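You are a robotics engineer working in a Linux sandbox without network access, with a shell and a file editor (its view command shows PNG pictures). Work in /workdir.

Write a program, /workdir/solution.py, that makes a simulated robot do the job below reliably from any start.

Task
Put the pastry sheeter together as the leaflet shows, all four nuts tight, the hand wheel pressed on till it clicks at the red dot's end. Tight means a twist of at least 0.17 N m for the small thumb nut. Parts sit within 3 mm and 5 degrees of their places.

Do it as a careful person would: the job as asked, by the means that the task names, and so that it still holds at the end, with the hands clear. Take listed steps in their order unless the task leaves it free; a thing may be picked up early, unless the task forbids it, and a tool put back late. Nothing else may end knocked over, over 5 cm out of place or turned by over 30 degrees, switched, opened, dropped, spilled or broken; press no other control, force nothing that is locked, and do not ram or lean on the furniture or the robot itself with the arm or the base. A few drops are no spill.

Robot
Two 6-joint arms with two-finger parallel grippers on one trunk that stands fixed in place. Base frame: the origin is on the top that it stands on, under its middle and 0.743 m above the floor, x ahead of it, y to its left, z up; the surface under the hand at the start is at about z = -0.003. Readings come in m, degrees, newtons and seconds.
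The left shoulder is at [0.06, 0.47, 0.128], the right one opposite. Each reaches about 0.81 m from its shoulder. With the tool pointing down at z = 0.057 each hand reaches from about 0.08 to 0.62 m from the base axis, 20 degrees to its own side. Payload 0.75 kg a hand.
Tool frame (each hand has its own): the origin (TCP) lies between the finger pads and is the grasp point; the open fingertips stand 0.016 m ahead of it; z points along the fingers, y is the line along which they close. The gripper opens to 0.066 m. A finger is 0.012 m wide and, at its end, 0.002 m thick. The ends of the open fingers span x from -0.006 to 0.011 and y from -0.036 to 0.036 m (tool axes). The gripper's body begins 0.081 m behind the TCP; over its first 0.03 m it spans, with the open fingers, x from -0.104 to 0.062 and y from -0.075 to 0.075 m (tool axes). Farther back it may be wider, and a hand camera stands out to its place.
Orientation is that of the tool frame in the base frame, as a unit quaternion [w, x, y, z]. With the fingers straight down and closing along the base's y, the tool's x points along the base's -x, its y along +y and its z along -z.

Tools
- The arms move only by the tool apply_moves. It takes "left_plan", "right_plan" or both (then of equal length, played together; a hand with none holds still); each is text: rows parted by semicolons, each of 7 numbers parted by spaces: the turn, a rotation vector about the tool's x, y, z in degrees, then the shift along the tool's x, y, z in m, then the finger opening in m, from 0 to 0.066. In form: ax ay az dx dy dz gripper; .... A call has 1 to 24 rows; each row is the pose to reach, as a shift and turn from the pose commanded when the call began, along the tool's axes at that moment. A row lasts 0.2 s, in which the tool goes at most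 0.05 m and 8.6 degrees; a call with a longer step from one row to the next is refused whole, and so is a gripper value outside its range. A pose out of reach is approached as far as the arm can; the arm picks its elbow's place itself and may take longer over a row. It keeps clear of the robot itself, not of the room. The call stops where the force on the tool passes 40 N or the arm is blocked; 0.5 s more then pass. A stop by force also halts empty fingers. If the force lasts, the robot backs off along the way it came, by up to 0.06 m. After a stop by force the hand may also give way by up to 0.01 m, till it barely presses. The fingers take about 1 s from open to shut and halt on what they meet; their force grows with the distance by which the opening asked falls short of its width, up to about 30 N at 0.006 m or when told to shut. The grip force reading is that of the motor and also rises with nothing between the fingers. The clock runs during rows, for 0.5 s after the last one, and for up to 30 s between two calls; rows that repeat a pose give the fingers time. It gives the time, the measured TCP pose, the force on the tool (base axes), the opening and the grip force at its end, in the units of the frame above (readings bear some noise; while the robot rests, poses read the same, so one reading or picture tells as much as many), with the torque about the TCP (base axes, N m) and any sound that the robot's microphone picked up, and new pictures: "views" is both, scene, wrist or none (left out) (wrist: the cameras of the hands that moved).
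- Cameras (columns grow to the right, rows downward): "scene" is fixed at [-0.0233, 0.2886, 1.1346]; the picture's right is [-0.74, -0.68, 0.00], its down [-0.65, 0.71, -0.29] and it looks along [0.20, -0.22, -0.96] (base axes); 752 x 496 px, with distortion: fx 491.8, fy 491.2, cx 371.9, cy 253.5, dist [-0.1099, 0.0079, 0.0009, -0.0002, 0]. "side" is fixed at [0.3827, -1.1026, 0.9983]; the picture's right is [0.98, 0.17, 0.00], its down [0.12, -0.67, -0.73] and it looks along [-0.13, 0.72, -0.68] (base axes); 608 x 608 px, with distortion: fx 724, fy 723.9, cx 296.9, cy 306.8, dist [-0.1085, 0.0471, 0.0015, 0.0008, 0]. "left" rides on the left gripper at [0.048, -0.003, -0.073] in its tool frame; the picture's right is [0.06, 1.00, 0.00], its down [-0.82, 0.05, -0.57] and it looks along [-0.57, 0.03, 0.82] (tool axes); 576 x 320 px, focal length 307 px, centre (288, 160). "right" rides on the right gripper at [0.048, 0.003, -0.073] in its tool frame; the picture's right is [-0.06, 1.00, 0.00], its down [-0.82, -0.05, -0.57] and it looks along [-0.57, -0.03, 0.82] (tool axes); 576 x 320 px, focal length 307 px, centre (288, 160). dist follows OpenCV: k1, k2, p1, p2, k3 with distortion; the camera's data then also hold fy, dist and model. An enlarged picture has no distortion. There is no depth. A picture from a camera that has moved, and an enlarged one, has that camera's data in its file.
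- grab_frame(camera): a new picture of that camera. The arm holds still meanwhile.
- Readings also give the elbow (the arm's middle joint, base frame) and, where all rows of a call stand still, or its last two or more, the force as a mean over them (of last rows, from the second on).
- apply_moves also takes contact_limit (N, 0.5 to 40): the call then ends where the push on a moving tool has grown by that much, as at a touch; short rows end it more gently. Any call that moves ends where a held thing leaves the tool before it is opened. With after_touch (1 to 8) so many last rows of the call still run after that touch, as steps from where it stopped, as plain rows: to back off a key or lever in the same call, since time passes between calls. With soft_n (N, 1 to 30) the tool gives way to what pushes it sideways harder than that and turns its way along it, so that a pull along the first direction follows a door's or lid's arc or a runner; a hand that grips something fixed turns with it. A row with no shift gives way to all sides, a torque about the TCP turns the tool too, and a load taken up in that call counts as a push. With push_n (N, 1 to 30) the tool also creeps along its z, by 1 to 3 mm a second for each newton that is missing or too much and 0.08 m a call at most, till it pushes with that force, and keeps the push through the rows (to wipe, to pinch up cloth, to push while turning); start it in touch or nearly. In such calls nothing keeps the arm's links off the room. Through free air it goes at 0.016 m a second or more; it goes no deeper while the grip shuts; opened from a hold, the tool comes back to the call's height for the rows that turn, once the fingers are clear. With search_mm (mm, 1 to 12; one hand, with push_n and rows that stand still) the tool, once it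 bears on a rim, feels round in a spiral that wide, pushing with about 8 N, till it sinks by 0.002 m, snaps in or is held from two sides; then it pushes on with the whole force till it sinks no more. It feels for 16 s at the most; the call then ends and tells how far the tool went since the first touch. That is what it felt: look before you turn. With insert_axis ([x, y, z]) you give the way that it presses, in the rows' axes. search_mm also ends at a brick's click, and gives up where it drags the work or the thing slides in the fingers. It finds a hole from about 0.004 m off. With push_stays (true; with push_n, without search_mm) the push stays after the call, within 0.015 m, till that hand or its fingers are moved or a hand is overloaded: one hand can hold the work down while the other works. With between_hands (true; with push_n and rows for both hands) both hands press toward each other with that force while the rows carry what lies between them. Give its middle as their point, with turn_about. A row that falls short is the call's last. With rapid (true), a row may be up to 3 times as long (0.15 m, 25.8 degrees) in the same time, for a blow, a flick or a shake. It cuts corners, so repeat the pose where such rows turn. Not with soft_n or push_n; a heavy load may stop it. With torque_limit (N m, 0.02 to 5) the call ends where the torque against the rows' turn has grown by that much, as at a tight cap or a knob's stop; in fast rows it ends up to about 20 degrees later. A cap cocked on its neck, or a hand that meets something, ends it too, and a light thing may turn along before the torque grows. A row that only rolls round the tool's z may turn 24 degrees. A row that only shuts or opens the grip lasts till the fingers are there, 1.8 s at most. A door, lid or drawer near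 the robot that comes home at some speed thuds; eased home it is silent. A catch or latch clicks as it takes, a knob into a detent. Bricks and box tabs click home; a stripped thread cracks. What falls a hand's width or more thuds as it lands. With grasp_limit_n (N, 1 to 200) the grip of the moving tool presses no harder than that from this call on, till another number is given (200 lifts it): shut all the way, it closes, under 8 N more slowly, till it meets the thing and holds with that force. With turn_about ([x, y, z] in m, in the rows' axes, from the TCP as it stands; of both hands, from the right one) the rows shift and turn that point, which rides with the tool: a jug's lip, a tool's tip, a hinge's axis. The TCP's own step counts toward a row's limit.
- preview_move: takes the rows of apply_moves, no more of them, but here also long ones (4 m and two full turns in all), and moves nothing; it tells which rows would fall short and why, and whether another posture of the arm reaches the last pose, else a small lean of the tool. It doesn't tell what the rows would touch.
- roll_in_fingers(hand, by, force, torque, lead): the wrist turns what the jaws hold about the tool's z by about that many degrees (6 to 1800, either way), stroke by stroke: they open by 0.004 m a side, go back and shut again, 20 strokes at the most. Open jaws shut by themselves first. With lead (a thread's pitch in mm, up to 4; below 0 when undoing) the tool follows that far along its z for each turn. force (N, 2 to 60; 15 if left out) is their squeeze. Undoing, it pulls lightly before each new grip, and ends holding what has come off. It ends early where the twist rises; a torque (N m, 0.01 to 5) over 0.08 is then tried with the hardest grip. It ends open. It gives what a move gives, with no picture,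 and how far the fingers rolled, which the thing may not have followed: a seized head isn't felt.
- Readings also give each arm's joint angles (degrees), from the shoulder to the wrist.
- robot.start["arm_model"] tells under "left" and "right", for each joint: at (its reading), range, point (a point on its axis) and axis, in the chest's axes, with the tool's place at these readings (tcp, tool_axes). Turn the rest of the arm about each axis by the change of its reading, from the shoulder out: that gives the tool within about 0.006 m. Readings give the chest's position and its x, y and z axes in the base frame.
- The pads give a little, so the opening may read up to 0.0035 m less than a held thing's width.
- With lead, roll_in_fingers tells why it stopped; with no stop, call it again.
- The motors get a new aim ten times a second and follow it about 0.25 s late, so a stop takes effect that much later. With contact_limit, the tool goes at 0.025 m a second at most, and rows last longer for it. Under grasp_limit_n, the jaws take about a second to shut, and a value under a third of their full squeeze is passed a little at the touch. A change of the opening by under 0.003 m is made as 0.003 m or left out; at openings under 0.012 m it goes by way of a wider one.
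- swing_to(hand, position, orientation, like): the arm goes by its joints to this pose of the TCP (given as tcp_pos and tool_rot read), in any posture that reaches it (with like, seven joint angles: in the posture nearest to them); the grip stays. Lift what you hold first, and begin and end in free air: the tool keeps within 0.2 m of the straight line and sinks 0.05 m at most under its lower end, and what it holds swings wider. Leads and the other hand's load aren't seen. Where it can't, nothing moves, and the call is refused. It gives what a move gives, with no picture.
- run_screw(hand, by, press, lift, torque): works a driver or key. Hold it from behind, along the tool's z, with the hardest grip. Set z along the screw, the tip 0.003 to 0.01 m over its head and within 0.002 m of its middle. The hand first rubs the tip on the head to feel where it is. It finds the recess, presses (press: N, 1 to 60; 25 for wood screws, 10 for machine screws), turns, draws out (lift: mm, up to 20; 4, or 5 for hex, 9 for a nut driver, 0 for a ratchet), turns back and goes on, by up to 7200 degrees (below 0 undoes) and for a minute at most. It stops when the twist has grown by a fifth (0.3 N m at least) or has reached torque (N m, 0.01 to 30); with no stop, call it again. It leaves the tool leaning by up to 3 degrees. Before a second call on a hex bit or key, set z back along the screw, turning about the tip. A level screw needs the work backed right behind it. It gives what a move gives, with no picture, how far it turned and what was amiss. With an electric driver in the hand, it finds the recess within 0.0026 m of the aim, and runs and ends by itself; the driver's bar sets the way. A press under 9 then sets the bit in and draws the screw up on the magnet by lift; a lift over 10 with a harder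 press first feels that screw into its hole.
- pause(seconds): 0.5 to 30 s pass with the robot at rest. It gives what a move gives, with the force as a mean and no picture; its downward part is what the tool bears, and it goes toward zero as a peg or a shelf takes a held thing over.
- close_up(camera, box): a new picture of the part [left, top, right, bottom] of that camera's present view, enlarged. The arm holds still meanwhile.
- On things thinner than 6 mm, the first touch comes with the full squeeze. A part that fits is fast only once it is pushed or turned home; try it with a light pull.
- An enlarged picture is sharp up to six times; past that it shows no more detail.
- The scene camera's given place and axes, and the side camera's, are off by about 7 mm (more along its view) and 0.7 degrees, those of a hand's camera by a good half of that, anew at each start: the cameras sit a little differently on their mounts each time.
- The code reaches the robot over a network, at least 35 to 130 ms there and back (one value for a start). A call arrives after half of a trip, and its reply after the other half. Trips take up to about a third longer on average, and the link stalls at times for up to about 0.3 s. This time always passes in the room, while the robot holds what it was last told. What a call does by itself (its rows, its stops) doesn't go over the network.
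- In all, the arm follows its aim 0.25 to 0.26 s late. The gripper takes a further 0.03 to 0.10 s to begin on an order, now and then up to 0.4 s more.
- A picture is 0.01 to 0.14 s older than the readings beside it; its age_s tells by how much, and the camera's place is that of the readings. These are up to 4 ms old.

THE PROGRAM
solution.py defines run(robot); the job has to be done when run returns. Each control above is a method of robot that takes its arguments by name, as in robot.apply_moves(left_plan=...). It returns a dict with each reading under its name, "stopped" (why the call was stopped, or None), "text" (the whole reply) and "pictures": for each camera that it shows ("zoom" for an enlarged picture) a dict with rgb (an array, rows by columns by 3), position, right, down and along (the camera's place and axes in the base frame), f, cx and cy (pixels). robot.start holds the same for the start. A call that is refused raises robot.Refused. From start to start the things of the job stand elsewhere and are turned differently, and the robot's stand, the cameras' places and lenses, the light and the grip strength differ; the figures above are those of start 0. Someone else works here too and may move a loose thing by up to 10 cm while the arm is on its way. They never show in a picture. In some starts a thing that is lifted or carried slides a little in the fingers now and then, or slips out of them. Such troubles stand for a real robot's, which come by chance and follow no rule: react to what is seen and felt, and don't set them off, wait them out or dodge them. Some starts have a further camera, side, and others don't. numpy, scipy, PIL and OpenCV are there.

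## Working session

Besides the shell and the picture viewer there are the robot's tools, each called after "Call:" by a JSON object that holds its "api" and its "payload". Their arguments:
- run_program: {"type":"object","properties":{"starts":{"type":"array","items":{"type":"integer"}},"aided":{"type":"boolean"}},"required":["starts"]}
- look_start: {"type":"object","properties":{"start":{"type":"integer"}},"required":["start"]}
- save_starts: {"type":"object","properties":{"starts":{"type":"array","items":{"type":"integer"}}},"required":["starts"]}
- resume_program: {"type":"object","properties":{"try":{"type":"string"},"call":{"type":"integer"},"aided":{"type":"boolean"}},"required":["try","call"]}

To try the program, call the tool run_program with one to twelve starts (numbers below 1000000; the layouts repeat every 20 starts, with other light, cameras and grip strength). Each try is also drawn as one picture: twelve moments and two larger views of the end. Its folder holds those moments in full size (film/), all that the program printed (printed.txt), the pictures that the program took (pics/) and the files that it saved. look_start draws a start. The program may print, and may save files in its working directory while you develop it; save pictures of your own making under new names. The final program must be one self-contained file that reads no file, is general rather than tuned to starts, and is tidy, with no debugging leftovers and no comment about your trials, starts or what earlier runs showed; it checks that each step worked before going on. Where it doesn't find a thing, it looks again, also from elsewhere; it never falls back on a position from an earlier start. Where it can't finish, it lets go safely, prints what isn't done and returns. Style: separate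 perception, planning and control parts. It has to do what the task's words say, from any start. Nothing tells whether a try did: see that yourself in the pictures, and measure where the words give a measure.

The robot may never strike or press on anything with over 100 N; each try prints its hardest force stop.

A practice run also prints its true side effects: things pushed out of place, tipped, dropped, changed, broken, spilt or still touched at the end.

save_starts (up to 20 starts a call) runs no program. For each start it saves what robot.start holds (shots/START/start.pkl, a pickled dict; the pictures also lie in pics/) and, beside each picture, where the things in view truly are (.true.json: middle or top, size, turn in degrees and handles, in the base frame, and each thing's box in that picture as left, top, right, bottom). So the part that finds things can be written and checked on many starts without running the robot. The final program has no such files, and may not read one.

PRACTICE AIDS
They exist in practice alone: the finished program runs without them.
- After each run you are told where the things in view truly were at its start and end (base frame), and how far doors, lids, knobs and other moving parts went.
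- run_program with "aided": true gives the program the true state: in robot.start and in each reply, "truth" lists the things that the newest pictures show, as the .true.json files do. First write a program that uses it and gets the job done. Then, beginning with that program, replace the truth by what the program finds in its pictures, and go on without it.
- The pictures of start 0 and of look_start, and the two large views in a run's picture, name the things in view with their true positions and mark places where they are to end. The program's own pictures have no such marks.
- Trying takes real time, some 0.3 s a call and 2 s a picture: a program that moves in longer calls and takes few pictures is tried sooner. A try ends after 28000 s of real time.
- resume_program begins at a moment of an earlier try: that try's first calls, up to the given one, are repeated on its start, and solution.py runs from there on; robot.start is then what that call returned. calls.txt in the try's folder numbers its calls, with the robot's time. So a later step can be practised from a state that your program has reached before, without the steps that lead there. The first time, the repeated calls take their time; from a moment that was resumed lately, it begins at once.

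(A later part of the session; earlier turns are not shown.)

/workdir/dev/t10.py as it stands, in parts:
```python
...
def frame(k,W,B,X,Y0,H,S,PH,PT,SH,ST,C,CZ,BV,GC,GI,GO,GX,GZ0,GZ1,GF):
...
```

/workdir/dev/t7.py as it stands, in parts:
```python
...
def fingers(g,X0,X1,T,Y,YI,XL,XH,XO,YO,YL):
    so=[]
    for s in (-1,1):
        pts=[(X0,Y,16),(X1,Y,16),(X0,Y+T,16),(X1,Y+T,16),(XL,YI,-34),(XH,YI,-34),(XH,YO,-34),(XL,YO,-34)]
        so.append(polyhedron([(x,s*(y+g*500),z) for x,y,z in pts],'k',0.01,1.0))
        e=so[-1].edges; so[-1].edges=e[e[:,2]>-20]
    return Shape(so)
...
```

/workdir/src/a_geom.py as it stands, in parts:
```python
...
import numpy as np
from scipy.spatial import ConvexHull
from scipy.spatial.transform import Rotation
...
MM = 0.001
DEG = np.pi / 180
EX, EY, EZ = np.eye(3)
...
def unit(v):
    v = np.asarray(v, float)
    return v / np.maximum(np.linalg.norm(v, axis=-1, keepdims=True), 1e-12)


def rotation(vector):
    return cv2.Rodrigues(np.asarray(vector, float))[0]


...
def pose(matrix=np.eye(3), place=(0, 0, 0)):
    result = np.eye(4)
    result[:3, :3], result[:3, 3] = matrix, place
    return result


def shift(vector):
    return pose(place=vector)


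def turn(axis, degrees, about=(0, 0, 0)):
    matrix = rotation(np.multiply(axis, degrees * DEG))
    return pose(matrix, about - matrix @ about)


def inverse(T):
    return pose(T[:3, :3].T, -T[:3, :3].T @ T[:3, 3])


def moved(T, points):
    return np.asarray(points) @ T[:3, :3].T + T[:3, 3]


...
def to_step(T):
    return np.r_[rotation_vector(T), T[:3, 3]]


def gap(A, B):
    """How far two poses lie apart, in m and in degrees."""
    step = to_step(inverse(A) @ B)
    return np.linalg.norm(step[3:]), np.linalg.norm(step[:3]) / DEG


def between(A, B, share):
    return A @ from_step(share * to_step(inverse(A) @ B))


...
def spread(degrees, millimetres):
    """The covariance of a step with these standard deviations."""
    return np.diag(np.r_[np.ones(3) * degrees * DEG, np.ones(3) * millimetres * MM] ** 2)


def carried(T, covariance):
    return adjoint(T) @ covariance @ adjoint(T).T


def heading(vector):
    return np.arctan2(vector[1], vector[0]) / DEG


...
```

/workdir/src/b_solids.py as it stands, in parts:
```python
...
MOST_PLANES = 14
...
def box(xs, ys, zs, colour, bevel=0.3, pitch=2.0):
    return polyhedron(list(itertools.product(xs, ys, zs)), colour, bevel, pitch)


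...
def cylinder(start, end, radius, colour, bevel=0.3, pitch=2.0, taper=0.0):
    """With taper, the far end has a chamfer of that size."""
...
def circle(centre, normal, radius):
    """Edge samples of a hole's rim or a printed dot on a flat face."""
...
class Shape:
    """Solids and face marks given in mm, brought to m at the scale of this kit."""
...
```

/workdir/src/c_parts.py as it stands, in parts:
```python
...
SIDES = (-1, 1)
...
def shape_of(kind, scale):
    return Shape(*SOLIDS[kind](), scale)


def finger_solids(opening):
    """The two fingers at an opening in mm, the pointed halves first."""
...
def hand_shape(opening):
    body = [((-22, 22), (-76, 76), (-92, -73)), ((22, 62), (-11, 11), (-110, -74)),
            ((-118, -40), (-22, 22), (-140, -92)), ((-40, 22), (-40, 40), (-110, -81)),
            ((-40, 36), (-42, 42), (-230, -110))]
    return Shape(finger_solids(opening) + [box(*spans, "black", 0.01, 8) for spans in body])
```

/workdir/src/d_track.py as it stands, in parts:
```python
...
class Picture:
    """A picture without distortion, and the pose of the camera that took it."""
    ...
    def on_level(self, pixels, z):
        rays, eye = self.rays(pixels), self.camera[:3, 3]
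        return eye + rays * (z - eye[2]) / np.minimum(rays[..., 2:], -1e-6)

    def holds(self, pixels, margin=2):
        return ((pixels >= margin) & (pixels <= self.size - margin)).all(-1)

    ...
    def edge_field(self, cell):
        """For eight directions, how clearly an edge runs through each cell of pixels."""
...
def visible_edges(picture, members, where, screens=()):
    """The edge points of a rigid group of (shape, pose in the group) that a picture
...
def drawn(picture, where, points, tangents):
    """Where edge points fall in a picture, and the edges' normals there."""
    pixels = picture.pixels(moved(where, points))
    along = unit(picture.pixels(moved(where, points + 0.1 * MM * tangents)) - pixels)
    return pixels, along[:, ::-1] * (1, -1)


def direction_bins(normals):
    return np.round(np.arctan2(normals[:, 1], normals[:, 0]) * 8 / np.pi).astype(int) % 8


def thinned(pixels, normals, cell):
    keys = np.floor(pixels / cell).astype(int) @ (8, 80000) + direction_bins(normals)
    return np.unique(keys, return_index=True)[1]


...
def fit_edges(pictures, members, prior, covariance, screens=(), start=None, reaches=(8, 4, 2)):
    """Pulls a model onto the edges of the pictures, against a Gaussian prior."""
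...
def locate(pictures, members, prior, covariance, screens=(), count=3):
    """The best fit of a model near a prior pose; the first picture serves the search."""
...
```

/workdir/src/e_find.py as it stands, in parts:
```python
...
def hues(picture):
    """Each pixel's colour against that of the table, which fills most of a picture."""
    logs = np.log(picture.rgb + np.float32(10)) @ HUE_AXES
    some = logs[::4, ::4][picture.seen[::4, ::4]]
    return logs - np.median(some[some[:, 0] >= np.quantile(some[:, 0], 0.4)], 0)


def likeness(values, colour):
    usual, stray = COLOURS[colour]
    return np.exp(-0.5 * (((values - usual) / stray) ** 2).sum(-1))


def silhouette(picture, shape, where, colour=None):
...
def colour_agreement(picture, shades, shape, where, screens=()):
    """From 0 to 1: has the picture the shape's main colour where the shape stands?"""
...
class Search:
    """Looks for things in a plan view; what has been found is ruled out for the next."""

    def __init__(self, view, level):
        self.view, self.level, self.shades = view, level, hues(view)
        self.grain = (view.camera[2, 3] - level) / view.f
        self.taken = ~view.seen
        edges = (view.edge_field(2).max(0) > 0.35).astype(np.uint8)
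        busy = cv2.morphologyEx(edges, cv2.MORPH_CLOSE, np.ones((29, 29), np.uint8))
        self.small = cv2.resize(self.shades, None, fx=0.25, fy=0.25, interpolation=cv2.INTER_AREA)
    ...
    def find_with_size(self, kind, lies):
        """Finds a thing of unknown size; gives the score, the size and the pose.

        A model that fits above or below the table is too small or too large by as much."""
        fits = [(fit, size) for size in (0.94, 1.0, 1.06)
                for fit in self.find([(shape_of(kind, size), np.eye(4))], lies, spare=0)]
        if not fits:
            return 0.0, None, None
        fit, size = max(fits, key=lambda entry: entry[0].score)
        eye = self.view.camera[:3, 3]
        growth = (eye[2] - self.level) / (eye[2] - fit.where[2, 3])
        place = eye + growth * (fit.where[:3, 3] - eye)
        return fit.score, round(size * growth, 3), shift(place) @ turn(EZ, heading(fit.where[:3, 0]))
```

```bash
cd /workdir && cat > dev/ed.py <<'E'
"""usage: python3 dev/ed.py <<E ... blocks:  @@ file / old / == / new ;  or  @def file name / new text (replaces a def or class, name may be Class.method)"""
import sys,re,ast
text=sys.stdin.read()
for block in re.split(r'^(?=@@ |@def |@after )',text,flags=re.M):
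    if not block.strip(): continue
    head,body=block.split('\n',1); w=head.split(); f=w[1] if '/' in w[1] else [x for x in __import__('glob').glob('/workdir/src/*.py') if x.split('/')[-1].startswith(w[1])][0]; s=open(f).read()
    if w[0]=='@@':
        old,new=re.split(r'^==\n',body,flags=re.M); old=old[:-1]; new=new[:-1]
        if s.count(old)!=1: print('FAIL',f,s.count(old),old[:80]); continue
        s=s.replace(old,new)
    else:
        node=ast.parse(s)
        for n in w[2].split('.'): node=[x for x in node.body if getattr(x,'name',None)==n][0]
        L=s.split('\n'); a=min([node.lineno]+[d.lineno for d in node.decorator_list])-1; b=node.end_lineno; gapl=['']*(1 if '.' in w[2] else 2)
        new=body.rstrip('\n').split('\n') if body.strip() else []
        if w[0]=='@after': L[b:b]=gapl+new
        elif new: L[a:b]=new
        else: L[a-len(gapl):b]=[]
        s='\n'.join(L)
    open(f,'w').write(s)
E
python3 dev/ed.py <<'E'
@def d_ slide
def slide(field, cell, steps, pixels, normals, worth):
    """Slides a drawing over a padded edge field; gives the score of each shift."""
    windows = np.lib.stride_tricks.sliding_window_view(field, (2 * steps + 1,) * 2, axis=(1, 2))
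    columns, rows = np.clip(pixels // cell, 0, np.array(windows.shape[2:0:-1]) - 1).astype(int).T
    return np.tensordot(worth / (worth.sum() + 3), windows[direction_bins(normals), rows, columns], 1)
@@ d_
        score, offset = slide(field, cell, steps, bent, normals, worth)
        tried.append((score * (1 - 0.005 * amounts @ amounts), bent + offset))
==
        _, score, _, peak = cv2.minMaxLoc(slide(field, cell, steps, bent, normals, worth))
        tried.append((score * (1 - 0.005 * amounts @ amounts), bent + cell * (np.array(peak) - steps)))
@@ e_
    "table": ((-0.05, 0, 0), (0.25, 0.05, 0.05)),

==

@def e_ Search
class Search:
    """Looks for things in a plan view; what has been found is ruled out for the next."""

    def __init__(self, view, level):
        self.view, self.level, self.shades = view, level, hues(view)
        self.grain = (view.camera[2, 3] - level) / view.f
        self.taken = ~view.seen

    def rule_out(self, shape, where):
        self.taken |= silhouette(self.view, shape, where) > 0

    def share_in_view(self, shape, where):
        return self.view.holds(self.view.pixels(moved(where, shape.edges[::5, :3]))).mean()

    def presence(self, colour, cell):
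        """For each cell of pixels, whether there is something of this colour near it."""
        shades = cv2.blur(self.shades, (3, 3))[cell // 2::cell, cell // 2::cell]
        like = likeness(shades, colour) * ~self.taken[cell // 2::cell, cell // 2::cell]
        like = cv2.dilate(like, np.ones((5, 5), np.uint8))
        return (like > 0.08) * like ** 0.12

    def laid_at(self, shape, lie, pixel):
        middle = moved(lie, shape.middle)
        return shift(self.view.on_level(pixel, self.level + middle[2]) - middle) @ lie

    def rough_poses(self, members, lies, count):
        """Slides the drawing of each way to lie over the view, piece by piece, as the
        perspective changes from one piece to the next."""
        view, shape = self.view, members[0][0]
        cell = int(np.clip(round(shape.radius / self.grain / 15), 2, 10))
        height = np.ptp(moved(lies[0], np.vstack(shape.corners))[:, 2])
        steps = int(np.clip(2 * view.f * self.grain / height, 12, 50))
        field = np.pad(view.edge_field(cell), ((0, 0), (steps, steps), (steps, steps)))
        presence = np.pad(self.presence(shape.colours[0], cell), steps)
        scores, ways = np.zeros(presence.shape), np.zeros(presence.shape, int)
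        unsearched = presence > 0
        while unsearched.any():
            density = cv2.blur(unsearched.astype(np.float32), (2 * steps + 1,) * 2)
            density += 0.01 * cv2.blur(density, (steps | 1,) * 2)
            column, row = cv2.minMaxLoc(density[steps:-steps, steps:-steps])[3]
            piece = np.s_[row:row + 2 * steps + 1, column:column + 2 * steps + 1]
            for way, lie in enumerate(lies):
                where = self.laid_at(shape, lie, cell * (np.array([column, row]) + 0.5))
                points, tangents, rim = visible_edges(view, members, where)
                pixels, normals = drawn(view, where, points, tangents)
                keep = thinned(pixels, normals, 2 * cell)
                worth = np.where(rim[keep], 1.0, 0.4).astype(np.float32)
                local = slide(field, cell, steps, pixels[keep], normals[keep], worth)
                local *= presence[piece] * self.share_in_view(shape, where)
                ways[piece][local > scores[piece]] = way
                scores[piece] = np.maximum(scores[piece], local)
            unsearched[piece] = False
        for _ in range(count):
            _, score, _, peak = cv2.minMaxLoc(scores)
            if score > 0:
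                cv2.circle(scores, peak, 4, 0, -1)
                yield self.laid_at(shape, lies[ways[peak[::-1]]], cell * (np.array(peak) - steps + 0.5))

    def find(self, members, lies, count=1):
        """The fits of a model that lies on the table in one of the given ways, best first."""
        shape, fits = members[0][0], []
        for where in self.rough_poses(members, lies, 5 + 5 * count):
            sight = np.r_[0, 0, 0, moved(inverse(where), self.view.camera[:3, 3])] * 0.015
            doubt = carried(pose(where[:3, :3].T), spread((1, 1, 5), 4)) + np.outer(sight, sight)
            reaches = (12, 6, 3, 2) if shape.radius > 0.12 else (6, 4, 3, 2)
            fit = fit_edges([self.view], members, where, doubt, reaches=reaches)
            covered = silhouette(self.view, shape, fit.where) > 0
            if covered.any() and self.taken[covered].mean() < 0.5:
                fit.score *= colour_agreement(self.view, self.shades, shape, fit.where)
                fit.score *= self.share_in_view(shape, fit.where)
                fits.append(fit)
        kept = []
        for fit in sorted(fits, key=lambda fit: -fit.score):
            pixel = self.view.pixels(moved(fit.where, shape.middle))
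            if all(np.linalg.norm(pixel - other) * self.grain > 0.6 * shape.radius for _, other in kept):
                kept.append((fit, pixel))
        return [fit for fit, _ in kept]

    def find_with_size(self, kind, lies):
        """Finds a thing of unknown size; gives the score, the size and the pose.

        A model that fits above or below the table is too small or too large by as much."""
        fits = [(fit, size) for size in (0.94, 1.0, 1.06)
                for fit in self.find([(shape_of(kind, size), np.eye(4))], lies, 0)]
        if not fits:
            return 0.0, None, None
        fit, size = max(fits, key=lambda entry: entry[0].score)
        eye = self.view.camera[:3, 3]
        growth = (eye[2] - self.level) / (eye[2] - fit.where[2, 3])
        place = eye + growth * (fit.where[:3, 3] - eye)
        return fit.score, round(size * growth, 3), shift(place) @ turn(EZ, heading(fit.where[:3, 0]))
E
python3 dev/t13.py 20 21 22 23
```

```text
20 leaflet 0.56 0.932 [  0.     0.     1.72 496.13 -77.62  -5.  ]
frame 0.44 0.935 0.937 [  0.     0.    78.48 310.19  10.17  -5.  ] 6.238098621368408
   wheel [0.52] [0.27] 1.9s   guard [0.66] [0.34] 0.9s   blue block [0.58 0.56] [0.31] 2.0s   board [0.77 0.63] [0.31] 1.0s   nut [0.57 0.55 0.48 0.47] [0.24] 0.3s   brass bearing [0.52 0.4 ] [0.27] 0.5s   black bearing [0.61 0.57] [0.4] 2.1s   white roller [0.66] [0.36] 1.0s   steel roller [0.34] [0.27] 1.4s   pan [0.41] [0.37] 1.3s   bar [0.72 0.59] [0.41] 2.0s
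21 leaflet 0.56 0.998 [   0.      0.     -3.68  524.37 -118.94   -5.  ]
frame 0.38 1.01 1.002 [  0.     0.    85.04 367.87  42.83  -5.  ] 16.606590509414673
   wheel [0.5] [0.29] 1.7s   guard [0.68] [0.29] 0.9s   blue block [0.61 0.56] [0.3] 2.0s   board [0.63 0.49] [0.24] 1.2s   nut [0.57 0.54 0.5  0.49] [0.25] 0.3s   brass bearing [0.52 0.5 ] [0.21] 0.5s   black bearing [0.52 0.45] [0.33] 2.3s   white roller [0.6] [0.38] 1.1s   steel roller [0.48] [0.4] 1.5s   pan [0.41] [0.32] 1.2s   bar [0.81 0.74] [0.49] 1.6s
22 leaflet 0.33 1.0 [   0.      0.     -0.79  444.5  -150.41   -5.  ]
frame 0.46 0.946 0.933 [  0.     0.   -89.9  241.2   14.61  -5.  ] 13.126220226287842
   wheel [0.44] [0.18] 1.4s   guard [0.63] [0.22] 0.8s   blue block [0.58 0.56] [] 1.6s   board [0.61 0.46] [0.35] 1.0s   nut [0.67 0.64 0.57 0.56] [0.21] 0.4s   brass bearing [0.38 0.34] [0.19] 0.8s   black bearing [0.62 0.58] [0.51] 2.6s   white roller [0.59] [0.4] 1.0s   steel roller [0.5] [0.28] 1.5s   pan [0.46] [0.29] 1.3s   bar [0.55 0.47] [0.29] 1.4s
23 leaflet 0.53 0.985 [  0.     0.    -0.63 527.4  -91.23  -5.  ]
frame 0.44 1.087 1.08 [  0.     0.   -13.25 381.05  39.38  -5.  ] 13.482617139816284
   wheel [0.4] [0.23] 2.6s   guard [0.65] [0.16] 1.0s   blue block [0.67 0.64] [0.15] 2.0s   board [0.61 0.5 ] [0.27] 1.4s   nut [0.67 0.64 0.63 0.63] [0.28] 0.3s   brass bearing [0.5  0.46] [] 0.6s   black bearing [0.63 0.51] [0.31] 2.7s   white roller [0.47] [0.23] 0.9s   steel roller [0.46] [0.35] 0.9s   pan [0.32] [0.26] 0.9s   bar [0.52 0.5 ] [0.31] 1.2s
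```

View /workdir/dev/m.png

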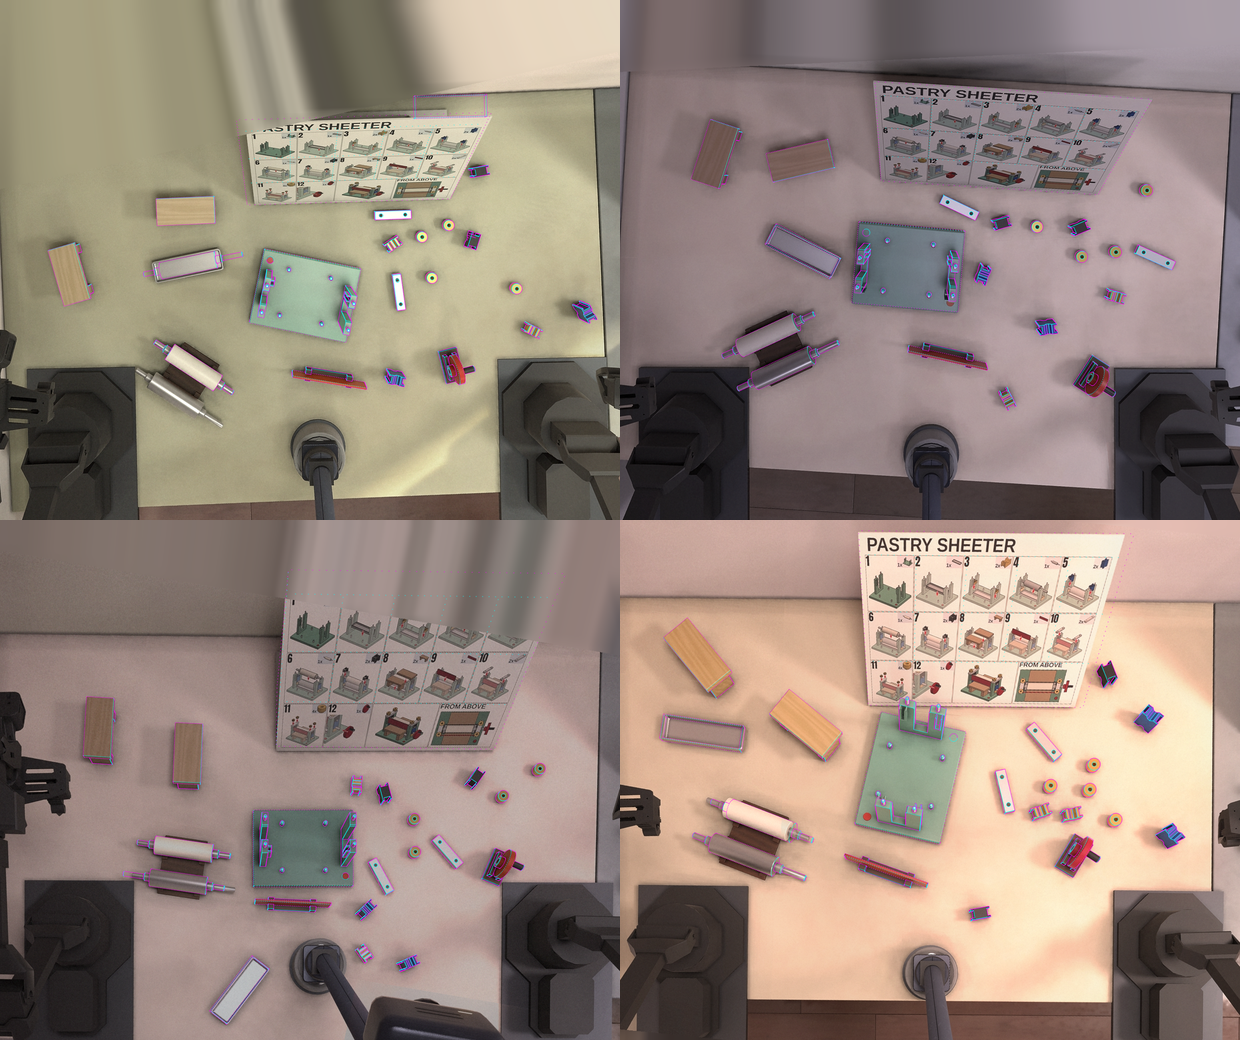

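```bash
cd /workdir && python3 dev/ed.py <<'E'
@@ a_
import itertools
==
import itertools
import math
from dataclasses import dataclass
@def a_ pose
def pose(matrix=None, place=(0, 0, 0)):
    result = SAME.copy()
    result[:3, 3] = place
    if matrix is not None:
        result[:3, :3] = matrix
    return result
@@ a_
HANDS = ("left", "right")
==
SAME = np.eye(4)
HANDS = ("left", "right")
@def a_ angle_between
def angle_between(a, b):
    return math.acos(max(-1, min(1, a @ b / math.sqrt((a @ a) * (b @ b))))) / DEG


def aligning(a, b, about=(0, 0, 0)):
    """The least turn that brings direction a onto direction b."""
    return turn(unit(np.cross(a, b)), angle_between(a, b), about)


def spun(poses, step, span=360, axis=EZ):
    return [turn(axis, angle) @ T for T in poses for angle in np.arange(0, span, step)]
@@ b_
        self.edges, self.owner = self.edges[plain], self.owner[plain]
==
        self.edges, self.owner = self.edges[plain], self.owner[plain]
        points = np.vstack([every, self.edges[self.edges[:, 13] == 0, :3]])
        self.points = points[np.unique(points // (3 * MM), axis=0, return_index=True)[1]]
@def b_ Shape.distance
    def distance(self, points):
        """A lower bound of each point's distance from the shape; below zero inside."""
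        planes = self.planes.transpose(1, 0, 2).reshape(-1, 4)
        heights = planes[:, :3] @ points.T + planes[:, 3:]
        return heights.reshape(MOST_PLANES, -1, len(points)).max(0).min(0)

    def nearest(self, points, most):
        near = points[((points > self.low - most) & (points < self.high + most)).all(1)]
        return min(most, self.distance(near).min()) if len(near) else most
E
cat > src/c_qarm.py <<'E'
# =============================================================================
# The arms' kinematics; joint angles are in degrees
# =============================================================================

SHOULDER = {"left": np.array([0.06, 0.47, 0.128]), "right": np.array([0.06, -0.47, 0.128])}
MIRROR = {"left": -1, "right": 1}
LINKS = np.array([(0, 0, 0), (0, 0, 0), (0.05955, 0, 0.3), (0, 0, 0.2), (0, 0, 0.1), (0, 0, 0.1998)])
UPPER_ARM, FOREARM, WRIST_TO_TOOL = np.linalg.norm(LINKS[2]), 0.3, LINKS[5, 2]
LOWEST = np.array([-175, -104, 2, -175, -105, -175])
HIGHEST = np.array([175, 70, 178, 175, 126, 175])
MASSES = [(0, (0, 0, 0)), (0.8, (0.02, 0, 0.2)), (0.32, (0, 0, 0.1)), (0.41, (0, 0, 0.05)),
          (0.12, (0, 0, 0.05)), (0.8, (0.01, 0, -0.1))]
FINGERTIP = np.array([2.3, 0, 16]) * MM


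def link_poses(hand, joints):
    poses, T = [], shift(SHOULDER[hand])
    for index, (link, angle) in enumerate(zip(LINKS, joints)):
        c, s = math.cos(angle * DEG), math.sin(angle * DEG)
        if index in (0, 3, 5):
            s *= MIRROR[hand]
            T = T @ pose(((c, -s, 0), (s, c, 0), (0, 0, 1)), link)
        else:
            T = T @ pose(((c, 0, s), (0, 1, 0), (-s, 0, c)), link)
        poses.append(T)
    return poses


def forward(hand, joints):
    return link_poses(hand, joints)[-1]


def wrist_of(hand, tool):
    """Where the wrist lies from the shoulder."""
    return tool[:3, 3] - WRIST_TO_TOOL * tool[:3, 2] - SHOULDER[hand]


def joints_for(hand, tool):
    """The angles for a tool pose with the elbow up; out of reach the arm is straight."""
    x, y, z = wrist_of(hand, tool)
    far = math.sqrt(x * x + y * y + z * z)
    waist, lean = math.atan2(y, x), math.atan2(math.hypot(x, y), z)
    upper, fore = (math.acos(min(1, (a * a + far * far - b * b) / (2 * a * far)))
                   for a, b in ((UPPER_ARM, FOREARM), (FOREARM, UPPER_ARM)))
    shoulder, slope = lean - upper - math.atan2(LINKS[2, 0], LINKS[2, 2]), lean + fore
    cw, sw, cs, ss = math.cos(waist), math.sin(waist), math.cos(slope), math.sin(slope)
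    M = np.array(((cw * cs, sw * cs, -ss), (-sw, cw, 0), (cw * ss, sw * ss, cs))) @ tool[:3, :3]
    mirror = MIRROR[hand]
    return np.array([mirror * waist, shoulder, slope - shoulder, mirror * math.atan2(M[1, 2], M[0, 2]),
                     math.acos(min(1, M[2, 2])), mirror * math.atan2(M[2, 1], -M[2, 0])]) / DEG


def joint_axes(hand, poses):
    return np.array([MIRROR[hand] * T[:3, 2] if index in (0, 3, 5) else T[:3, 1]
                     for index, T in enumerate(poses)])


def gravity_torques(hand, joints):
    poses = link_poses(hand, joints)
    masses = np.array([mass for mass, _ in MASSES])
    centres = np.array([moved(T, centre) for T, (_, centre) in zip(poses, MASSES)])
    levers = [masses[index:] @ (centres[index:] - T[:3, 3]) for index, T in enumerate(poses)]
    return (np.cross(levers, -9.81 * EZ) * joint_axes(hand, poses)).sum(1)


@functools.lru_cache(maxsize=None)
def stand_shape():
    """The camera mast and the feet of the arms."""
    solids = [cylinder((0, 0, 0), (0, 0, 30), 56, "black", pitch=8),
              box((-32, 32), (-30, 30), (0, 65), "black", pitch=8),
              cylinder((0, 0, 20), (-190, 0, 700), 17, "black", pitch=8)]
    for y in (-470, 470):
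        solids += [box((-160, 168), (y - 112, y + 112), (-5, 12), "black", pitch=20),
                   cylinder((60, y, 0), (60, y, 30), 105, "black", pitch=15),
                   cylinder((60, y, 0), (60, y, 165), 72, "black", pitch=15)]
    return Shape(solids)


def arm_shape(hand, joints):
    """The upper arm and the forearm, roughly."""
    places = [T[:3, 3] / MM for T in link_poses(hand, joints)]
    return Shape([cylinder(places[a], places[b] + 40 * unit(places[b] - places[a]), 48, "black", pitch=30)
                  for a, b in ((1, 2), (2, 4))])


E
cat > src/c_rkit.py <<'E'
# =============================================================================
# The kit: how each part is held, how it can lie and how it goes into its seat
# =============================================================================

@dataclass(eq=False)
class Grip:
    tool: np.ndarray    # the tool's pose in the part's axes
    width: float
    cost: float


def grips_round(point, closing, width, depth, cost=0.0, step=7.5):
    """Grips from all round a closing line, the fingertips this deep past a point (mm)."""
    point, closing = np.asarray(point, float), np.asarray(closing, float)
    first = -EZ if abs(closing[2]) < 0.01 else -EX
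    grips = []
    for angle in np.arange(0, 360, step):
        along = rotation(closing * angle * DEG) @ first
        axes = np.column_stack([np.cross(closing, along), closing, along])
        grips.append(Grip(pose(axes, (point + depth * along) * MM), width * MM, cost))
    return grips


def at(x, y, z, yaw=0):
    return shift(np.array([x, y, z]) * MM) @ turn(EZ, yaw)


@dataclass(eq=False)
class Part:
    """All lengths are for a kit of the nominal size."""
    seats: list         # poses in the frame, one for each such part
    way: list           # poses from the seat that lead to it; the last is just clear of it
    play: tuple         # the errors that the last may have: degrees about x, y, z, then mm
    drop: float         # from how high above its seat it may slide down by itself, mm
    grips: list         # with the fingertips, not the tool's origin, at their place
    twins: list         # the turns that leave it looking the same
    faces: list         # the turns that lay it on each face, the upright first


HALF_TURN = [SAME, turn(EZ, 180)]
OVER, ON_X, ON_Y = turn(EX, 180), turn(EY, 90), turn(EX, 90)


def also_upside_down(height):
    return spun([SAME, turn(EX, 180, (0, 0, height * MM / 2))], 180)


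def block_part(seat, height, depth, drop, twins, faces):
    return Part([at(end * 85, 0, seat) for end in SIDES], [at(0, 0, 134 - seat), at(0, 0, 113 - seat)],
                (2.5, 1.2, 1.0, 0.45, 1.3, 1.3), drop,
                grips_round((0, 0, height / 2), EX, 19.1, depth), twins, faces)


def roller_part(seat, twins):
    grips = [grip for s in SIDES for grip in grips_round((0, 0, 0), s * EY, 36.2, 8)]
    return Part([at(0, 0, seat)], [at(0, 0, 136 - seat), at(0, 0, 9)], (30, 0.8, 0.9, 0.9, 1.8, 2.5), 1,
                grips, twins, [SAME])


BOARD_LEAN = turn(EX, -8)

# In the order of the leaflet.
PARTS = {
    "pan": Part([at(0, 0, 12)], [at(0, 10, 124), at(0, 10, 45), at(0, 0, 6)], (3, 1.2, 0.8, 1.2, 1.2, 2), 1,
                [grip for x in (0, -12, 12) for grip in grips_round((x, 0, 7.5), EY, 46, 4, abs(x) / 30)],
                HALF_TURN, [SAME]),
    "brass bearing": block_part(28, 17.9, 2, 24, HALF_TURN, [SAME, OVER, ON_X, ON_Y]),
    "steel roller": roller_part(46, [SAME]),
    "blue block": block_part(45.9, 38.9, -3, 12, also_upside_down(38.9), [SAME, ON_X, ON_Y]),
    "white roller": roller_part(84.8, HALF_TURN),
    "black bearing": block_part(84.8, 24.3, 2, 6, HALF_TURN, [SAME, OVER, ON_X, ON_Y]),
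    "board": Part([at(0, 49, 12), at(0, -49, 12, 180)],
                  [at(0, 16, 42) @ BOARD_LEAN, at(0, 0, 17) @ BOARD_LEAN], (1.5, 1.2, 1, 1.1, 1.1, 1.3), 10,
                  grips_round((0, 0, 45.3), EY, 56, 3), HALF_TURN, [SAME]),
    "guard": Part([at(0, -30.1, 70.2)], [at(0, 0, 62), at(0, 0, 43)], (2, 0.7, 0.7, 0.6, 1.2, 1.3), 4,
                  grips_round((0, 0, 22), EY, 4, 4), also_upside_down(35.2), [SAME]),
    "bar": Part([at(end * 85, 0, 110.2) for end in SIDES], [at(0, 0, 36), at(0, 0, 21)],
                (2, 2.5, 1.2, 0.8, 0.8, 1.2), 4,
                grips_round((0, 0, 5), EX, 18, 2) + grips_round((0, 0, 5), EX, 18, 0, 0.5),
                also_upside_down(10), [SAME, ON_X]),
    "nut": Part([at(end * 85, s * 26, 120.2) for end in SIDES for s in SIDES], [at(0, 0, 25), at(0, 0, 11)],
                (2, 2, 30, 0.8, 0.8, 1.2), 8, grips_round((0, 0, 10), EX, 22.6, 4.5),
                spun([SAME], 15), [SAME, OVER, ON_Y]),
    "wheel": Part([at(124.4, 0, 46)], [at(32, 0, 0), at(13, 0, 0)], (30, 1.5, 1.5, 1.2, 0.7, 0.7), 0,
                  [grip for T in spun([SAME], 30, axis=EX)
                   for grip in grips_round((17, 0, 20.2), T[:3, 1], 12.1, 4, step=15)],
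                  [SAME], [turn(EY, -90)]),
}


class Kit:
    """The parts at the size that they have here."""

    def __init__(self, scale):
        self.scale = scale

    def shape(self, kind):
        return shape_of(kind, self.scale)

    def sized(self, T):
        return pose(T[:3, :3], self.scale * T[:3, 3])

    def grips(self, kind):
        return [Grip(self.sized(grip.tool) @ shift(-FINGERTIP), grip.width * self.scale, grip.cost)
                for grip in PARTS[kind].grips]

    def lie(self, kind, face):
        """The pose in which a part lies with this turn on a level of zero."""
        return shift(-moved(face, self.shape(kind).points)[:, 2].min() * EZ) @ face


@dataclass(eq=False)
class Thing:
    kind: str
    shape: Shape
    where: np.ndarray   # in the room; in the frame once it is seated
    doubt: float = 6.0  # mm


class World:
    """What is known of the table and the things on it."""

    def __init__(self):
        self.level = -0.005
        self.kit = self.frame = self.leaflet = None
        self.loose, self.stands, self.seated = [], [], []

    def assembly(self):
        return [(self.frame.shape, SAME)] + [(thing.shape, thing.where) for thing in self.seated]

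    def bodies(self, but=None):
        """The shape and pose of everything but one thing, and the berth to give it."""
        bodies = [(thing.shape, thing.where, thing.doubt * MM)
                  for thing in self.loose + self.stands + [self.leaflet] if thing not in (but, None)]
        if self.frame not in (but, None):
            bodies += [(shape, self.frame.where @ T, 0.5 * MM) for shape, T in self.assembly()]
        return bodies


E
```

```text
(no output)
```

```bash
cd /workdir && python3 dev/ed.py <<'E'
@def c_rkit Kit
class Kit:
    """The parts at the size that they have here."""

    def __init__(self, scale):
        self.scale = scale

    def shape(self, kind):
        return shape_of(kind, self.scale)

    def sized(self, T):
        return pose(T[:3, :3], self.scale * T[:3, 3])

    @functools.lru_cache(maxsize=None)
    def grips(self, kind):
        """The grips in which nothing but the pads touches the part."""
        grips = [Grip(self.sized(grip.tool) @ shift(-FINGERTIP), grip.width * self.scale, grip.cost)
                 for grip in PARTS[kind].grips]
        return [grip for grip in grips
                if self.shape(kind).gap_to(hand_at(grip.width + 4 * MM), grip.tool, 2 * MM) > 1 * MM]

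    def twins(self, kind):
        return [self.sized(T) for T in PARTS[kind].twins]

    def lie(self, kind, face):
        """The pose in which a part lies with this turn on a level of zero."""
        return shift(-moved(face, self.shape(kind).points)[:, 2].min() * EZ) @ face
@after b_ Shape.nearest
    def gap_to(self, other, where, most):
        """The distance to another shape at this pose in one's own axes, up to a limit."""
        if np.linalg.norm(moved(where, other.middle) - self.middle) > self.radius + other.radius + most:
            return most
        return min(self.nearest(moved(where, other.points), most),
                   other.nearest(moved(inverse(where), self.points), most))
@after c_parts hand_shape
def hand_at(opening):
    return hand_shape(round(opening / MM))
E
cat > src/g_plan.py <<'E'
# =============================================================================
# Planning
# =============================================================================

WIDEST = 0.066
NEVER = float("inf")


class Room:
    """What a hand and its load must keep clear of."""
    AMPLE = 15 * MM

    def __init__(self, world, but=None, more=()):
        self.level = world.level
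        self.bodies = world.bodies(but) + [(stand_shape(), SAME, 8 * MM), *more]
        self.back = (world.leaflet.where[0, 3] if world.leaflet else 0.45) + 0.19

    def clearance(self, tool, opening, load=None):
        """The least distance from anything; a load is a shape and its pose in the tool."""
        least = self.AMPLE
        for shape, T in [(hand_at(opening), SAME)] + ([load] if load else []):
            where = tool @ T
            points = moved(where, shape.points)
            least = min(least, self.back - points[:, 0].max(), 0.6 - np.abs(points[:, 1]).max(),
                        points[:, 2].min() - self.level)
            back = inverse(where)
            for other, U, berth in self.bodies:
                least = min(least, shape.gap_to(other, back @ U, self.AMPLE + berth) - berth)
        return least


def posture_cost(hand, tool):
    """Low for a tool that points down, well within the arm's reach and ranges."""
    far = np.linalg.norm(wrist_of(hand, tool))
    lean = angle_between(tool[:3, 2], -EZ)
    if not 0.14 < far < 0.597 or lean > 70:
        return NEVER
    joints = joints_for(hand, tool)
    spare = min((joints - LOWEST).min(), (HIGHEST - joints).min(), joints[4] - 8)
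    if spare < 7:
        return NEVER
    return (lean / 35) ** 2 + (max(0, far - 0.56) / 0.022) ** 2 + (max(0, 20 - spare) / 13) ** 2


def nearness_cost(clearance):
    return NEVER if clearance < 1 * MM else 3 * MM / clearance


def wider(width, by=16 * MM):
    return min(WIDEST, width + by)


def cheapest(options, further_cost, bound=NEVER):
    """Of (cost, option) pairs, the cheapest one once a cost that is slow to work out is added."""
    best = None
    for cost, option in sorted(options, key=lambda entry: entry[0]):
        if cost >= bound:
            break
        cost += further_cost(option)
        if cost < bound:
            bound, best = cost, option
    return (NEVER, None) if best is None else (bound, best)


def within_reach(hand, tool, far=0.59):
    """The same pose, drawn in level toward the shoulder if it is too far out."""
    wrist = wrist_of(hand, tool)
    flat = np.linalg.norm(wrist[:2])
    most = math.sqrt(max(far ** 2 - wrist[2] ** 2, 0.01))
    return shift(np.r_[wrist[:2] * (np.clip(flat, 0.13, most) / flat - 1), 0]) @ tool


def joint_steps(hand, start, goal, pace):
    """Even steps from one set of angles to another, none longer than the pace or 7 degrees."""
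    coarse = [forward(hand, joints) for joints in np.linspace(start, goal, 5)]
    count = sum(max(np.divide(gap(A, B), (pace, 7))) for A, B in zip(coarse, coarse[1:]))
    return list(np.linspace(start, goal, int(count) + 2)[1:])


def route(room, hand, start, goal, opening, load=None):
    """Tool poses between which the arm can go by its joints without touching anything."""
    ends = [(T[:3, 3], min(0.7 * free, free) - 0.5 * MM)
            for T in (start, goal) for free in [room.clearance(T, opening, load)]]

    def is_free(A, B):
        a, b = joints_for(hand, A), joints_for(hand, B)
        for joints in joint_steps(hand, a, b, 12 * MM):
            T = forward(hand, joints)
            needed = min(12 * MM, *(free + 0.12 * np.linalg.norm(T[:3, 3] - end) for end, free in ends))
            if room.clearance(T, opening, load) < needed:
                return False
        return True

    def exits(tool):
        """Chains of poses that lead from one end up into free air."""
        for height in (0.09, 0.17, 0.22, 0.28):
            rise = max(height - tool[2, 3], 0)
            top = within_reach(hand, shift(rise * EZ) @ tool)
            sides = [[]] + [[within_reach(hand, shift(step) @ tool, 0.596)] for step in (
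                0.03 * EZ, -0.05 * tool[:3, 2], *(T[:3, :3] @ (0.04, 0, 0.02) for T in spun([SAME], 45)))]
            for chain in (side + [top] for side in sides):
                if all(posture_cost(hand, B) < NEVER and is_free(A, B) for A, B in zip([tool] + chain, chain)):
                    yield chain
                    break

    if is_free(start, goal):
        return [goal]
    outs, ins = [[]], [[]]
    for out, into in itertools.zip_longest(exits(start), exits(goal)):
        pairs = [(out, other) for other in ins if out]
        outs += [out] if out else []
        pairs += [(other, into) for other in outs if into]
        ins += [into] if into else []
        for first, last in pairs:
            if is_free(([start] + first)[-1], ([goal] + last)[-1]):
                return first + last[::-1] + [goal]
    first, last = (chain + [within_reach(hand, ([T] + chain)[-1], 0.46)]
                   for T, chain in ((start, outs[-1]), (goal, ins[-1])))
    poses = [start] + first + last[::-1] + [goal]
    return poses[1:] if all(is_free(A, B) for A, B in zip(poses, poses[1:])) else None


@dataclass(eq=False)
class Carry:
    """One hand takes a thing from one pose and lets go of it at another."""
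    thing: Thing
    hand: str
    grip: Grip
    start: np.ndarray
    seat: np.ndarray = None     # in the frame; else it is only set down at spot
    spot: np.ndarray = None
    drop: float = 0.0
    cost: float = 0.0


class Planner:
    """Chooses the hand and the grip for a part, and where to set it down between two grips."""

    def __init__(self, world, thing, seat):
        self.world, self.kit, self.thing = world, world.kit, thing
        self.part, self.room = PARTS[thing.kind], Room(world, but=thing)
        self.seat, self.grips = seat, world.kit.grips(thing.kind)

    def taking(self, hand, grip, where, bound=NEVER):
        """The cost of gripping the thing where it lies, and the twin pose to grip."""
        def nearness(start):
            tool = start @ grip.tool
            return (nearness_cost(self.room.clearance(tool, wider(grip.width)))
                    + 0.2 * posture_cost(hand, shift(0.025 * EZ) @ tool))

        starts = [where @ twin for twin in self.kit.twins(self.thing.kind)]
        return cheapest([(0.6 * posture_cost(hand, T @ grip.tool), T) for T in starts], nearness, bound)

    def way(self, twin):
        """The thing's poses in the frame on its way to the seat."""
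        return [self.seat @ self.kit.sized(T) @ twin for T in self.part.way]

    def drop(self, grip, twin):
        """How far short of the seat the hand has to let go, and the cost of that."""
        def nearness(drop):
            where = self.seat @ pose(self.part.way[-1][:3, :3], drop * EZ) @ twin
            return nearness_cost(self.room.clearance(self.world.frame.where @ where @ grip.tool,
                                                     wider(grip.width, 5 * MM)))

        return cheapest([(drop / 12, drop * MM) for drop in np.arange(self.part.drop, -1, -3)], nearness)

    @functools.lru_cache(maxsize=None)
    def seating(self, hand, grip):
        """The cost of seating the thing in this grip, and which way round to do it."""
        def tools(twin):
            return [self.world.frame.where @ T @ grip.tool for T in self.way(twin)]

        def nearness(twin):
            return self.drop(grip, twin)[0] + 0.5 * max(
                nearness_cost(self.room.clearance(T, grip.width)) for T in tools(twin))

        twins = spun([SAME], 15, axis=EX) if self.thing.kind == "wheel" else self.kit.twins(self.thing.kind)
        return cheapest([(grip.cost + max(posture_cost(hand, T) for T in tools(twin)), twin)
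                         for twin in twins], nearness)

    def straight_in(self, where, bound=NEVER):
        best = None
        for hand, grip in itertools.product(HANDS, self.grips):
            if any(posture_cost(hand, where @ twin @ grip.tool) < NEVER
                   for twin in self.kit.twins(self.thing.kind)):
                seating, twin = self.seating(hand, grip)
                taking, start = self.taking(hand, grip, where, bound - seating) if twin is not None else (NEVER, None)
                if start is not None:
                    bound = taking + seating
                    best = hand, grip, start, twin
        if best is None:
            return None
        hand, grip, start, twin = best
        turned = Grip(twin @ grip.tool, grip.width, grip.cost)
        if self.thing.kind == "wheel":
            return Carry(self.thing, hand, grip, start, self.seat @ twin, cost=bound)
        return Carry(self.thing, hand, turned, start @ inverse(twin), self.seat,
                     drop=self.drop(grip, twin)[1], cost=bound)

    def spots(self, count):
        """Random poses on the table with free room round them."""
        chance = np.random.default_rng(0)
        for _ in range(count):
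            face = self.part.faces[chance.integers(len(self.part.faces)) * (chance.random() < 0.3)]
            place = chance.uniform(0.06, 0.5), chance.uniform(-0.32, 0.32), self.world.level
            spot = shift(place) @ turn(EZ, chance.uniform(0, 360)) @ self.kit.lie(self.thing.kind, face)
            back = inverse(spot)
            if all(self.thing.shape.gap_to(other, back @ U, 0.03) > 0.022 for other, U, _ in self.room.bodies):
                yield spot

    def by_way_of_the_table(self, bound):
        """The first of two carries that bring the thing to its seat."""
        firsts = [(cost + grip.cost, hand, grip, start) for hand in HANDS for grip in self.grips
                  for cost, start in [self.taking(hand, grip, self.thing.where)] if start is not None]
        best = None
        for spot in self.spots(900):
            cost, first = cheapest([(cost, rest) for cost, *rest in firsts],
                                   lambda first: self.taking(first[0], first[1], spot)[0], bound - 1)
            second = first and self.straight_in(spot, bound - cost)
            if second:
                bound = cost + second.cost
                best = Carry(self.thing, *first, spot=self.taking(*first[:2], spot)[1], cost=bound)
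        return best


def next_carry(world, things, seat):
    """The next move toward getting one of these like things into a seat."""
    planners = [Planner(world, thing, seat) for thing in things]
    carries = [planner.straight_in(planner.thing.where) for planner in planners]
    best = min(filter(None, carries), key=lambda carry: carry.cost, default=None)
    bound = best.cost - 2 if best else NEVER
    for planner in planners:
        detour = planner.by_way_of_the_table(bound) if bound > 4 else None
        if detour:
            best, bound = detour, detour.cost
    return best


def viewpoint(mount, target, azimuth, elevation, distance):
    """The tool pose from which the hand's camera sees a point clear of the fingers."""
    along = -turn(EZ, azimuth)[:3, :3] @ turn(EY, -elevation)[:3, 0]
    right = unit(np.cross(EZ, along))
    camera = pose(np.column_stack([right, np.cross(along, right), along]), target - distance * along)
    return camera @ turn(EX, -6) @ inverse(mount)


def viewpoints(room, hand, mount, target, distances):
    """The reachable, free tool poses that look at a point, the easiest first."""
    poses = [viewpoint(mount, target, azimuth, elevation, distance) for distance in distances
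             for azimuth in range(0, 360, 20) for elevation in (40, 52, 64, 76)]
    poses = sorted(poses, key=lambda T: posture_cost(hand, T))
    return (T for T in poses if posture_cost(hand, T) < 3 and room.clearance(T, WIDEST) >= 0.9 * Room.AMPLE)


E
cat > src/h_arm.py <<'E'
# =============================================================================
# Control
# =============================================================================

class Setback(Exception):
    """A step did not work; it may be worth another go."""


class Lag:
    """Learns by how much each joint must be over-commanded against weight and friction."""

    def __init__(self):
        self.factors = np.array([(0, 0, 0.24, 0), (0, -0.14, 0.1, 0.08), (0, -0.16, 0.25, 0.08),
                                 (0, -0.8, 0.2, 0), (0, -0.5, 0.15, 0), (0, 0, 0.42, 0)])
        self.covariance = np.tile(np.diag([0.15, 0.02, 0.06, 0.012]) ** 2, (6, 1, 1))

    @staticmethod
    def terms(torques, senses):
        return np.c_[np.ones(6), torques, senses, senses * np.abs(torques)]

    def expected(self, torques, senses):
        return (self.terms(torques, senses) * self.factors).sum(1)

    def forget(self, degrees):
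        self.covariance[:, 0, 0] += degrees ** 2

    def learn(self, torques, senses, lags):
        misses = np.clip(lags - self.expected(torques, senses), -1, 1) * (senses != 0)
        for joint in np.flatnonzero(misses):
            terms = self.terms(torques, senses)[joint]
            gain = self.covariance[joint] @ terms
            variance = terms @ gain + 0.15 ** 2
            self.factors[joint] += gain * misses[joint] / variance
            self.covariance[joint] -= np.outer(gain, gain) / variance


class Arm:
    """One arm: where its tool truly is, and moves that get it where it is wanted."""

    def __init__(self, robot, hand):
        self.robot, self.hand = robot, hand
        self.offsets, self.flex = np.zeros(6), np.zeros(6)
        self.trim = SAME            # what the camera shows to be left over at this place
        self.lag = Lag()
        self.held = self.hold = None    # the thing in the fingers, and its pose in the tool
        self.read(robot.start)
        self.aim, self.aim_known, self.opening = self.told, False, self.width
        self.mount = inverse(self.told) @ Picture(robot.start["pictures"][hand]).told

    def read(self, reply):
        w, x, y, z = reply[f"{self.hand}_tool_rot"]
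        self.told = pose(Rotation.from_quat([x, y, z, w]).as_matrix(), reply[f"{self.hand}_tcp_pos"])
        self.readings = joints_for(self.hand, self.told)
        self.torques = gravity_torques(self.hand, self.readings)
        self.width = reply[f"{self.hand}_gripper_width"]
        self.force = np.array(reply[f"{self.hand}_ft_force"])
        self.moment = np.array(reply[f"{self.hand}_moment"])
        self.reply = reply
        return reply

    @property
    def joints(self):
        return self.readings + self.offsets + self.flex * self.torques

    @property
    def tool(self):
        return forward(self.hand, self.joints) @ self.trim

    @property
    def load(self):
        return self.held and (self.held.shape, self.hold)

    def swing(self, aim):
        x, y, z, w = Rotation.from_matrix(aim[:3, :3]).as_quat().tolist()
        like = np.insert(joints_for(self.hand, aim), 2, 0).tolist()
        reply = self.read(self.robot.swing_to(hand=self.hand, position=aim[:3, 3].tolist(),
                                              orientation=[w, x, y, z], like=like))
        self.aim, self.aim_known = (self.told, False) if reply["stopped"] else (aim, True)

    def send(self, aims, **options):
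        """Commands these poses as rows; gives why the arm stopped early, if it did."""
        rows, last = [], self.aim
        for aim in aims:
            count = int(max(np.divide(gap(last, aim), (0.048, 8.3)))) + 1
            rows += [between(last, aim, (index + 1) / count) for index in range(count)]
            last = aim
        for first in range(0, len(rows), 24):
            batch = rows[first:first + 24]
            steps = [to_step(inverse(self.aim) @ aim) / (DEG, DEG, DEG, 1, 1, 1) for aim in batch]
            plan = "; ".join(" ".join(f"{value:.6f}" for value in (*step, self.opening)) for step in steps)
            stopped = self.read(self.robot.apply_moves(**{f"{self.hand}_plan": plan}, **options))["stopped"]
            self.aim = batch[-1]
            if stopped:
                self.lose_aim()
                return stopped
        return None

    def lose_aim(self):
        self.aim = forward(self.hand, self.readings + self.lag.expected(self.torques, np.zeros(6)))
        self.aim_known = False
        self.lag.forget(0.5)

    def follow(self, path, touching=False, **options):
        """Goes through true joint angles, one set a row."""
        start, aims = self.joints, []
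        for before, joints in zip([start] + path, path):
            senses = np.sign(joints - before) * (np.abs(joints - before) * len(path) > 0.06)
            torques = gravity_torques(self.hand, joints)
            aimed = joints - self.offsets - self.flex * torques + self.lag.expected(torques, senses)
            aims.append(forward(self.hand, np.clip(aimed, LOWEST + 0.5, HIGHEST - 0.5)))
        stopped = self.send(aims + aims[-1:], **options)
        self.lag.forget(min(0.04 + 0.004 * np.abs(path[-1] - start).max(), 0.15))
        if not (stopped or touching):
            self.lag.learn(torques, senses, aimed - self.readings)
        return stopped

    def move(self, *tools, pace=0.015, **options):
        """Takes the tool along straight lines through these poses."""
        path, last = [], self.tool
        for tool in tools:
            count = int(max(np.divide(gap(last, tool), (pace, 7)))) + 1
            path += [between(last, tool, (index + 1) / count) for index in range(count)]
            last = tool
        return self.follow([joints_for(self.hand, T @ inverse(self.trim)) for T in path], **options)

    def settle(self, tool, tolerance=1.0 * MM, tries=4):
        """Moves till the readings say that the tool is there."""
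        for _ in range(tries):
            far, degrees = gap(self.tool, tool)
            if far < tolerance and degrees < 1:
                return
            self.move(tool)

    def travel(self, room, goal):
        """Goes to a pose round everything that stands in the way."""
        if not self.aim_known:
            self.swing(self.aim)
        poses = route(room, self.hand, self.tool, goal, max(self.width, self.opening), self.load)
        if poses is None:
            raise Setback("there is no free way for the arm")
        if gap(self.tool, goal)[0] > 0.12:
            self.trim = SAME
        path = [self.joints]
        for T in poses:
            joints = joints_for(self.hand, T @ inverse(self.trim))
            path += joint_steps(self.hand, path[-1], joints, 0.025 if self.held else 0.035)
            path.insert(-1, 0.3 * path[-2] + 0.7 * joints)
        if self.follow(path[1:]):
            raise Setback("the arm was stopped on its way")

    def set_fingers(self, opening):
        self.opening = opening
        self.send([self.aim] * 2)


E
cat > src/f_calib.py <<'E'
@functools.lru_cache(maxsize=None)
def fingertips(opening):
    solids = finger_solids(opening)[:2]
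    for solid in solids:
        solid.edges = solid.edges[solid.edges[:, 2] > -20]
    return Shape(solids)


def true_mount(pictures, mount, opening):
    """A hand camera's pose in the tool, from where the open fingers are in its pictures."""
    for picture in pictures:
        picture.camera = mount
    members, doubt = [(fingertips(round(opening / MM)), SAME)], carried(mount, spread(0.4, 4))
    fits = [locate(pictures[first:] + pictures[:first], members, SAME, doubt, count=5) for first in (0, 1)]
    return inverse(max(fits, key=lambda fit: fit.score).where) @ mount


class Calibration:
    """Finds the errors of the joint readings, the frame's pose and the kit's size from
    how the frame looks to both hands' cameras in various postures.

    The unknowns: six offsets for each arm and the flex of shoulder and elbow, all in
    degrees, the frame's shift in mm and turn in degrees, and its growth in percent."""
    STRAY = np.array([1.2, 0.8, 0.8, 2, 2, 3.5] * 2 + [0.04, 0.04, 12, 12, 6, 1.5, 1.5])

    def __init__(self, frame, mounts):
        self.rough_frame, self.mounts, self.views = frame, mounts, []
        self.values, self.covariance = np.zeros(len(self.STRAY)), np.diag(self.STRAY ** 2)

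    @staticmethod
    def errors(values, hand):
        return values[:12].reshape(2, 6)[HANDS.index(hand)], np.r_[0, values[12:14], 0, 0, 0]

    def frame(self, values):
        return shift(values[14:17] * MM) @ self.rough_frame @ turn(EZ, values[17])

    @staticmethod
    def growth(values):
        return 1 + values[18] / 100

    def seen(self, values, hand, readings, torques):
        """The pose that a model of the rough size seems to have from the camera."""
        offsets, flex = self.errors(values, hand)
        T = inverse(forward(hand, readings + offsets + flex * torques) @ self.mounts[hand]) @ self.frame(values)
        return pose(T[:3, :3], T[:3, 3] / self.growth(values))

    def expectation(self, *posture):
        """How the frame should seem to stand from the camera, and the covariance of that."""
        middle = self.seen(self.values, *posture)
        slopes = np.array([to_step(inverse(middle) @ self.seen(self.values + 0.01 * step, *posture))
                           for step in np.eye(len(self.values))]).T / 0.01
        return middle, slopes @ self.covariance @ slopes.T + carried(inverse(middle), spread(0.4, 2))

    def add(self, posture, fit):
        noise = fit.covariance + carried(inverse(fit.where), spread(0.2, 0.8))
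        self.views.append((posture, inverse(fit.where), np.linalg.inv(np.linalg.cholesky(noise))))
        result = least_squares(self.misses, self.values, loss="soft_l1", f_scale=2, x_scale=self.STRAY,
                               ftol=1e-4)
        self.values, self.covariance = result.x, np.linalg.inv(result.jac.T @ result.jac)

    def misses(self, values):
        return np.concatenate([values / self.STRAY] + [
            weights @ to_step(back @ self.seen(values, *posture)) for posture, back, weights in self.views])


E
sed -i 's/^from scipy.spatial import ConvexHull/from scipy.optimize import least_squares\nfrom scipy.spatial import ConvexHull/' src/a_geom.py; sed -i 's/np.eye(4))\], lies/SAME)], lies/' src/e_find.py
```

```text
(no output)
```

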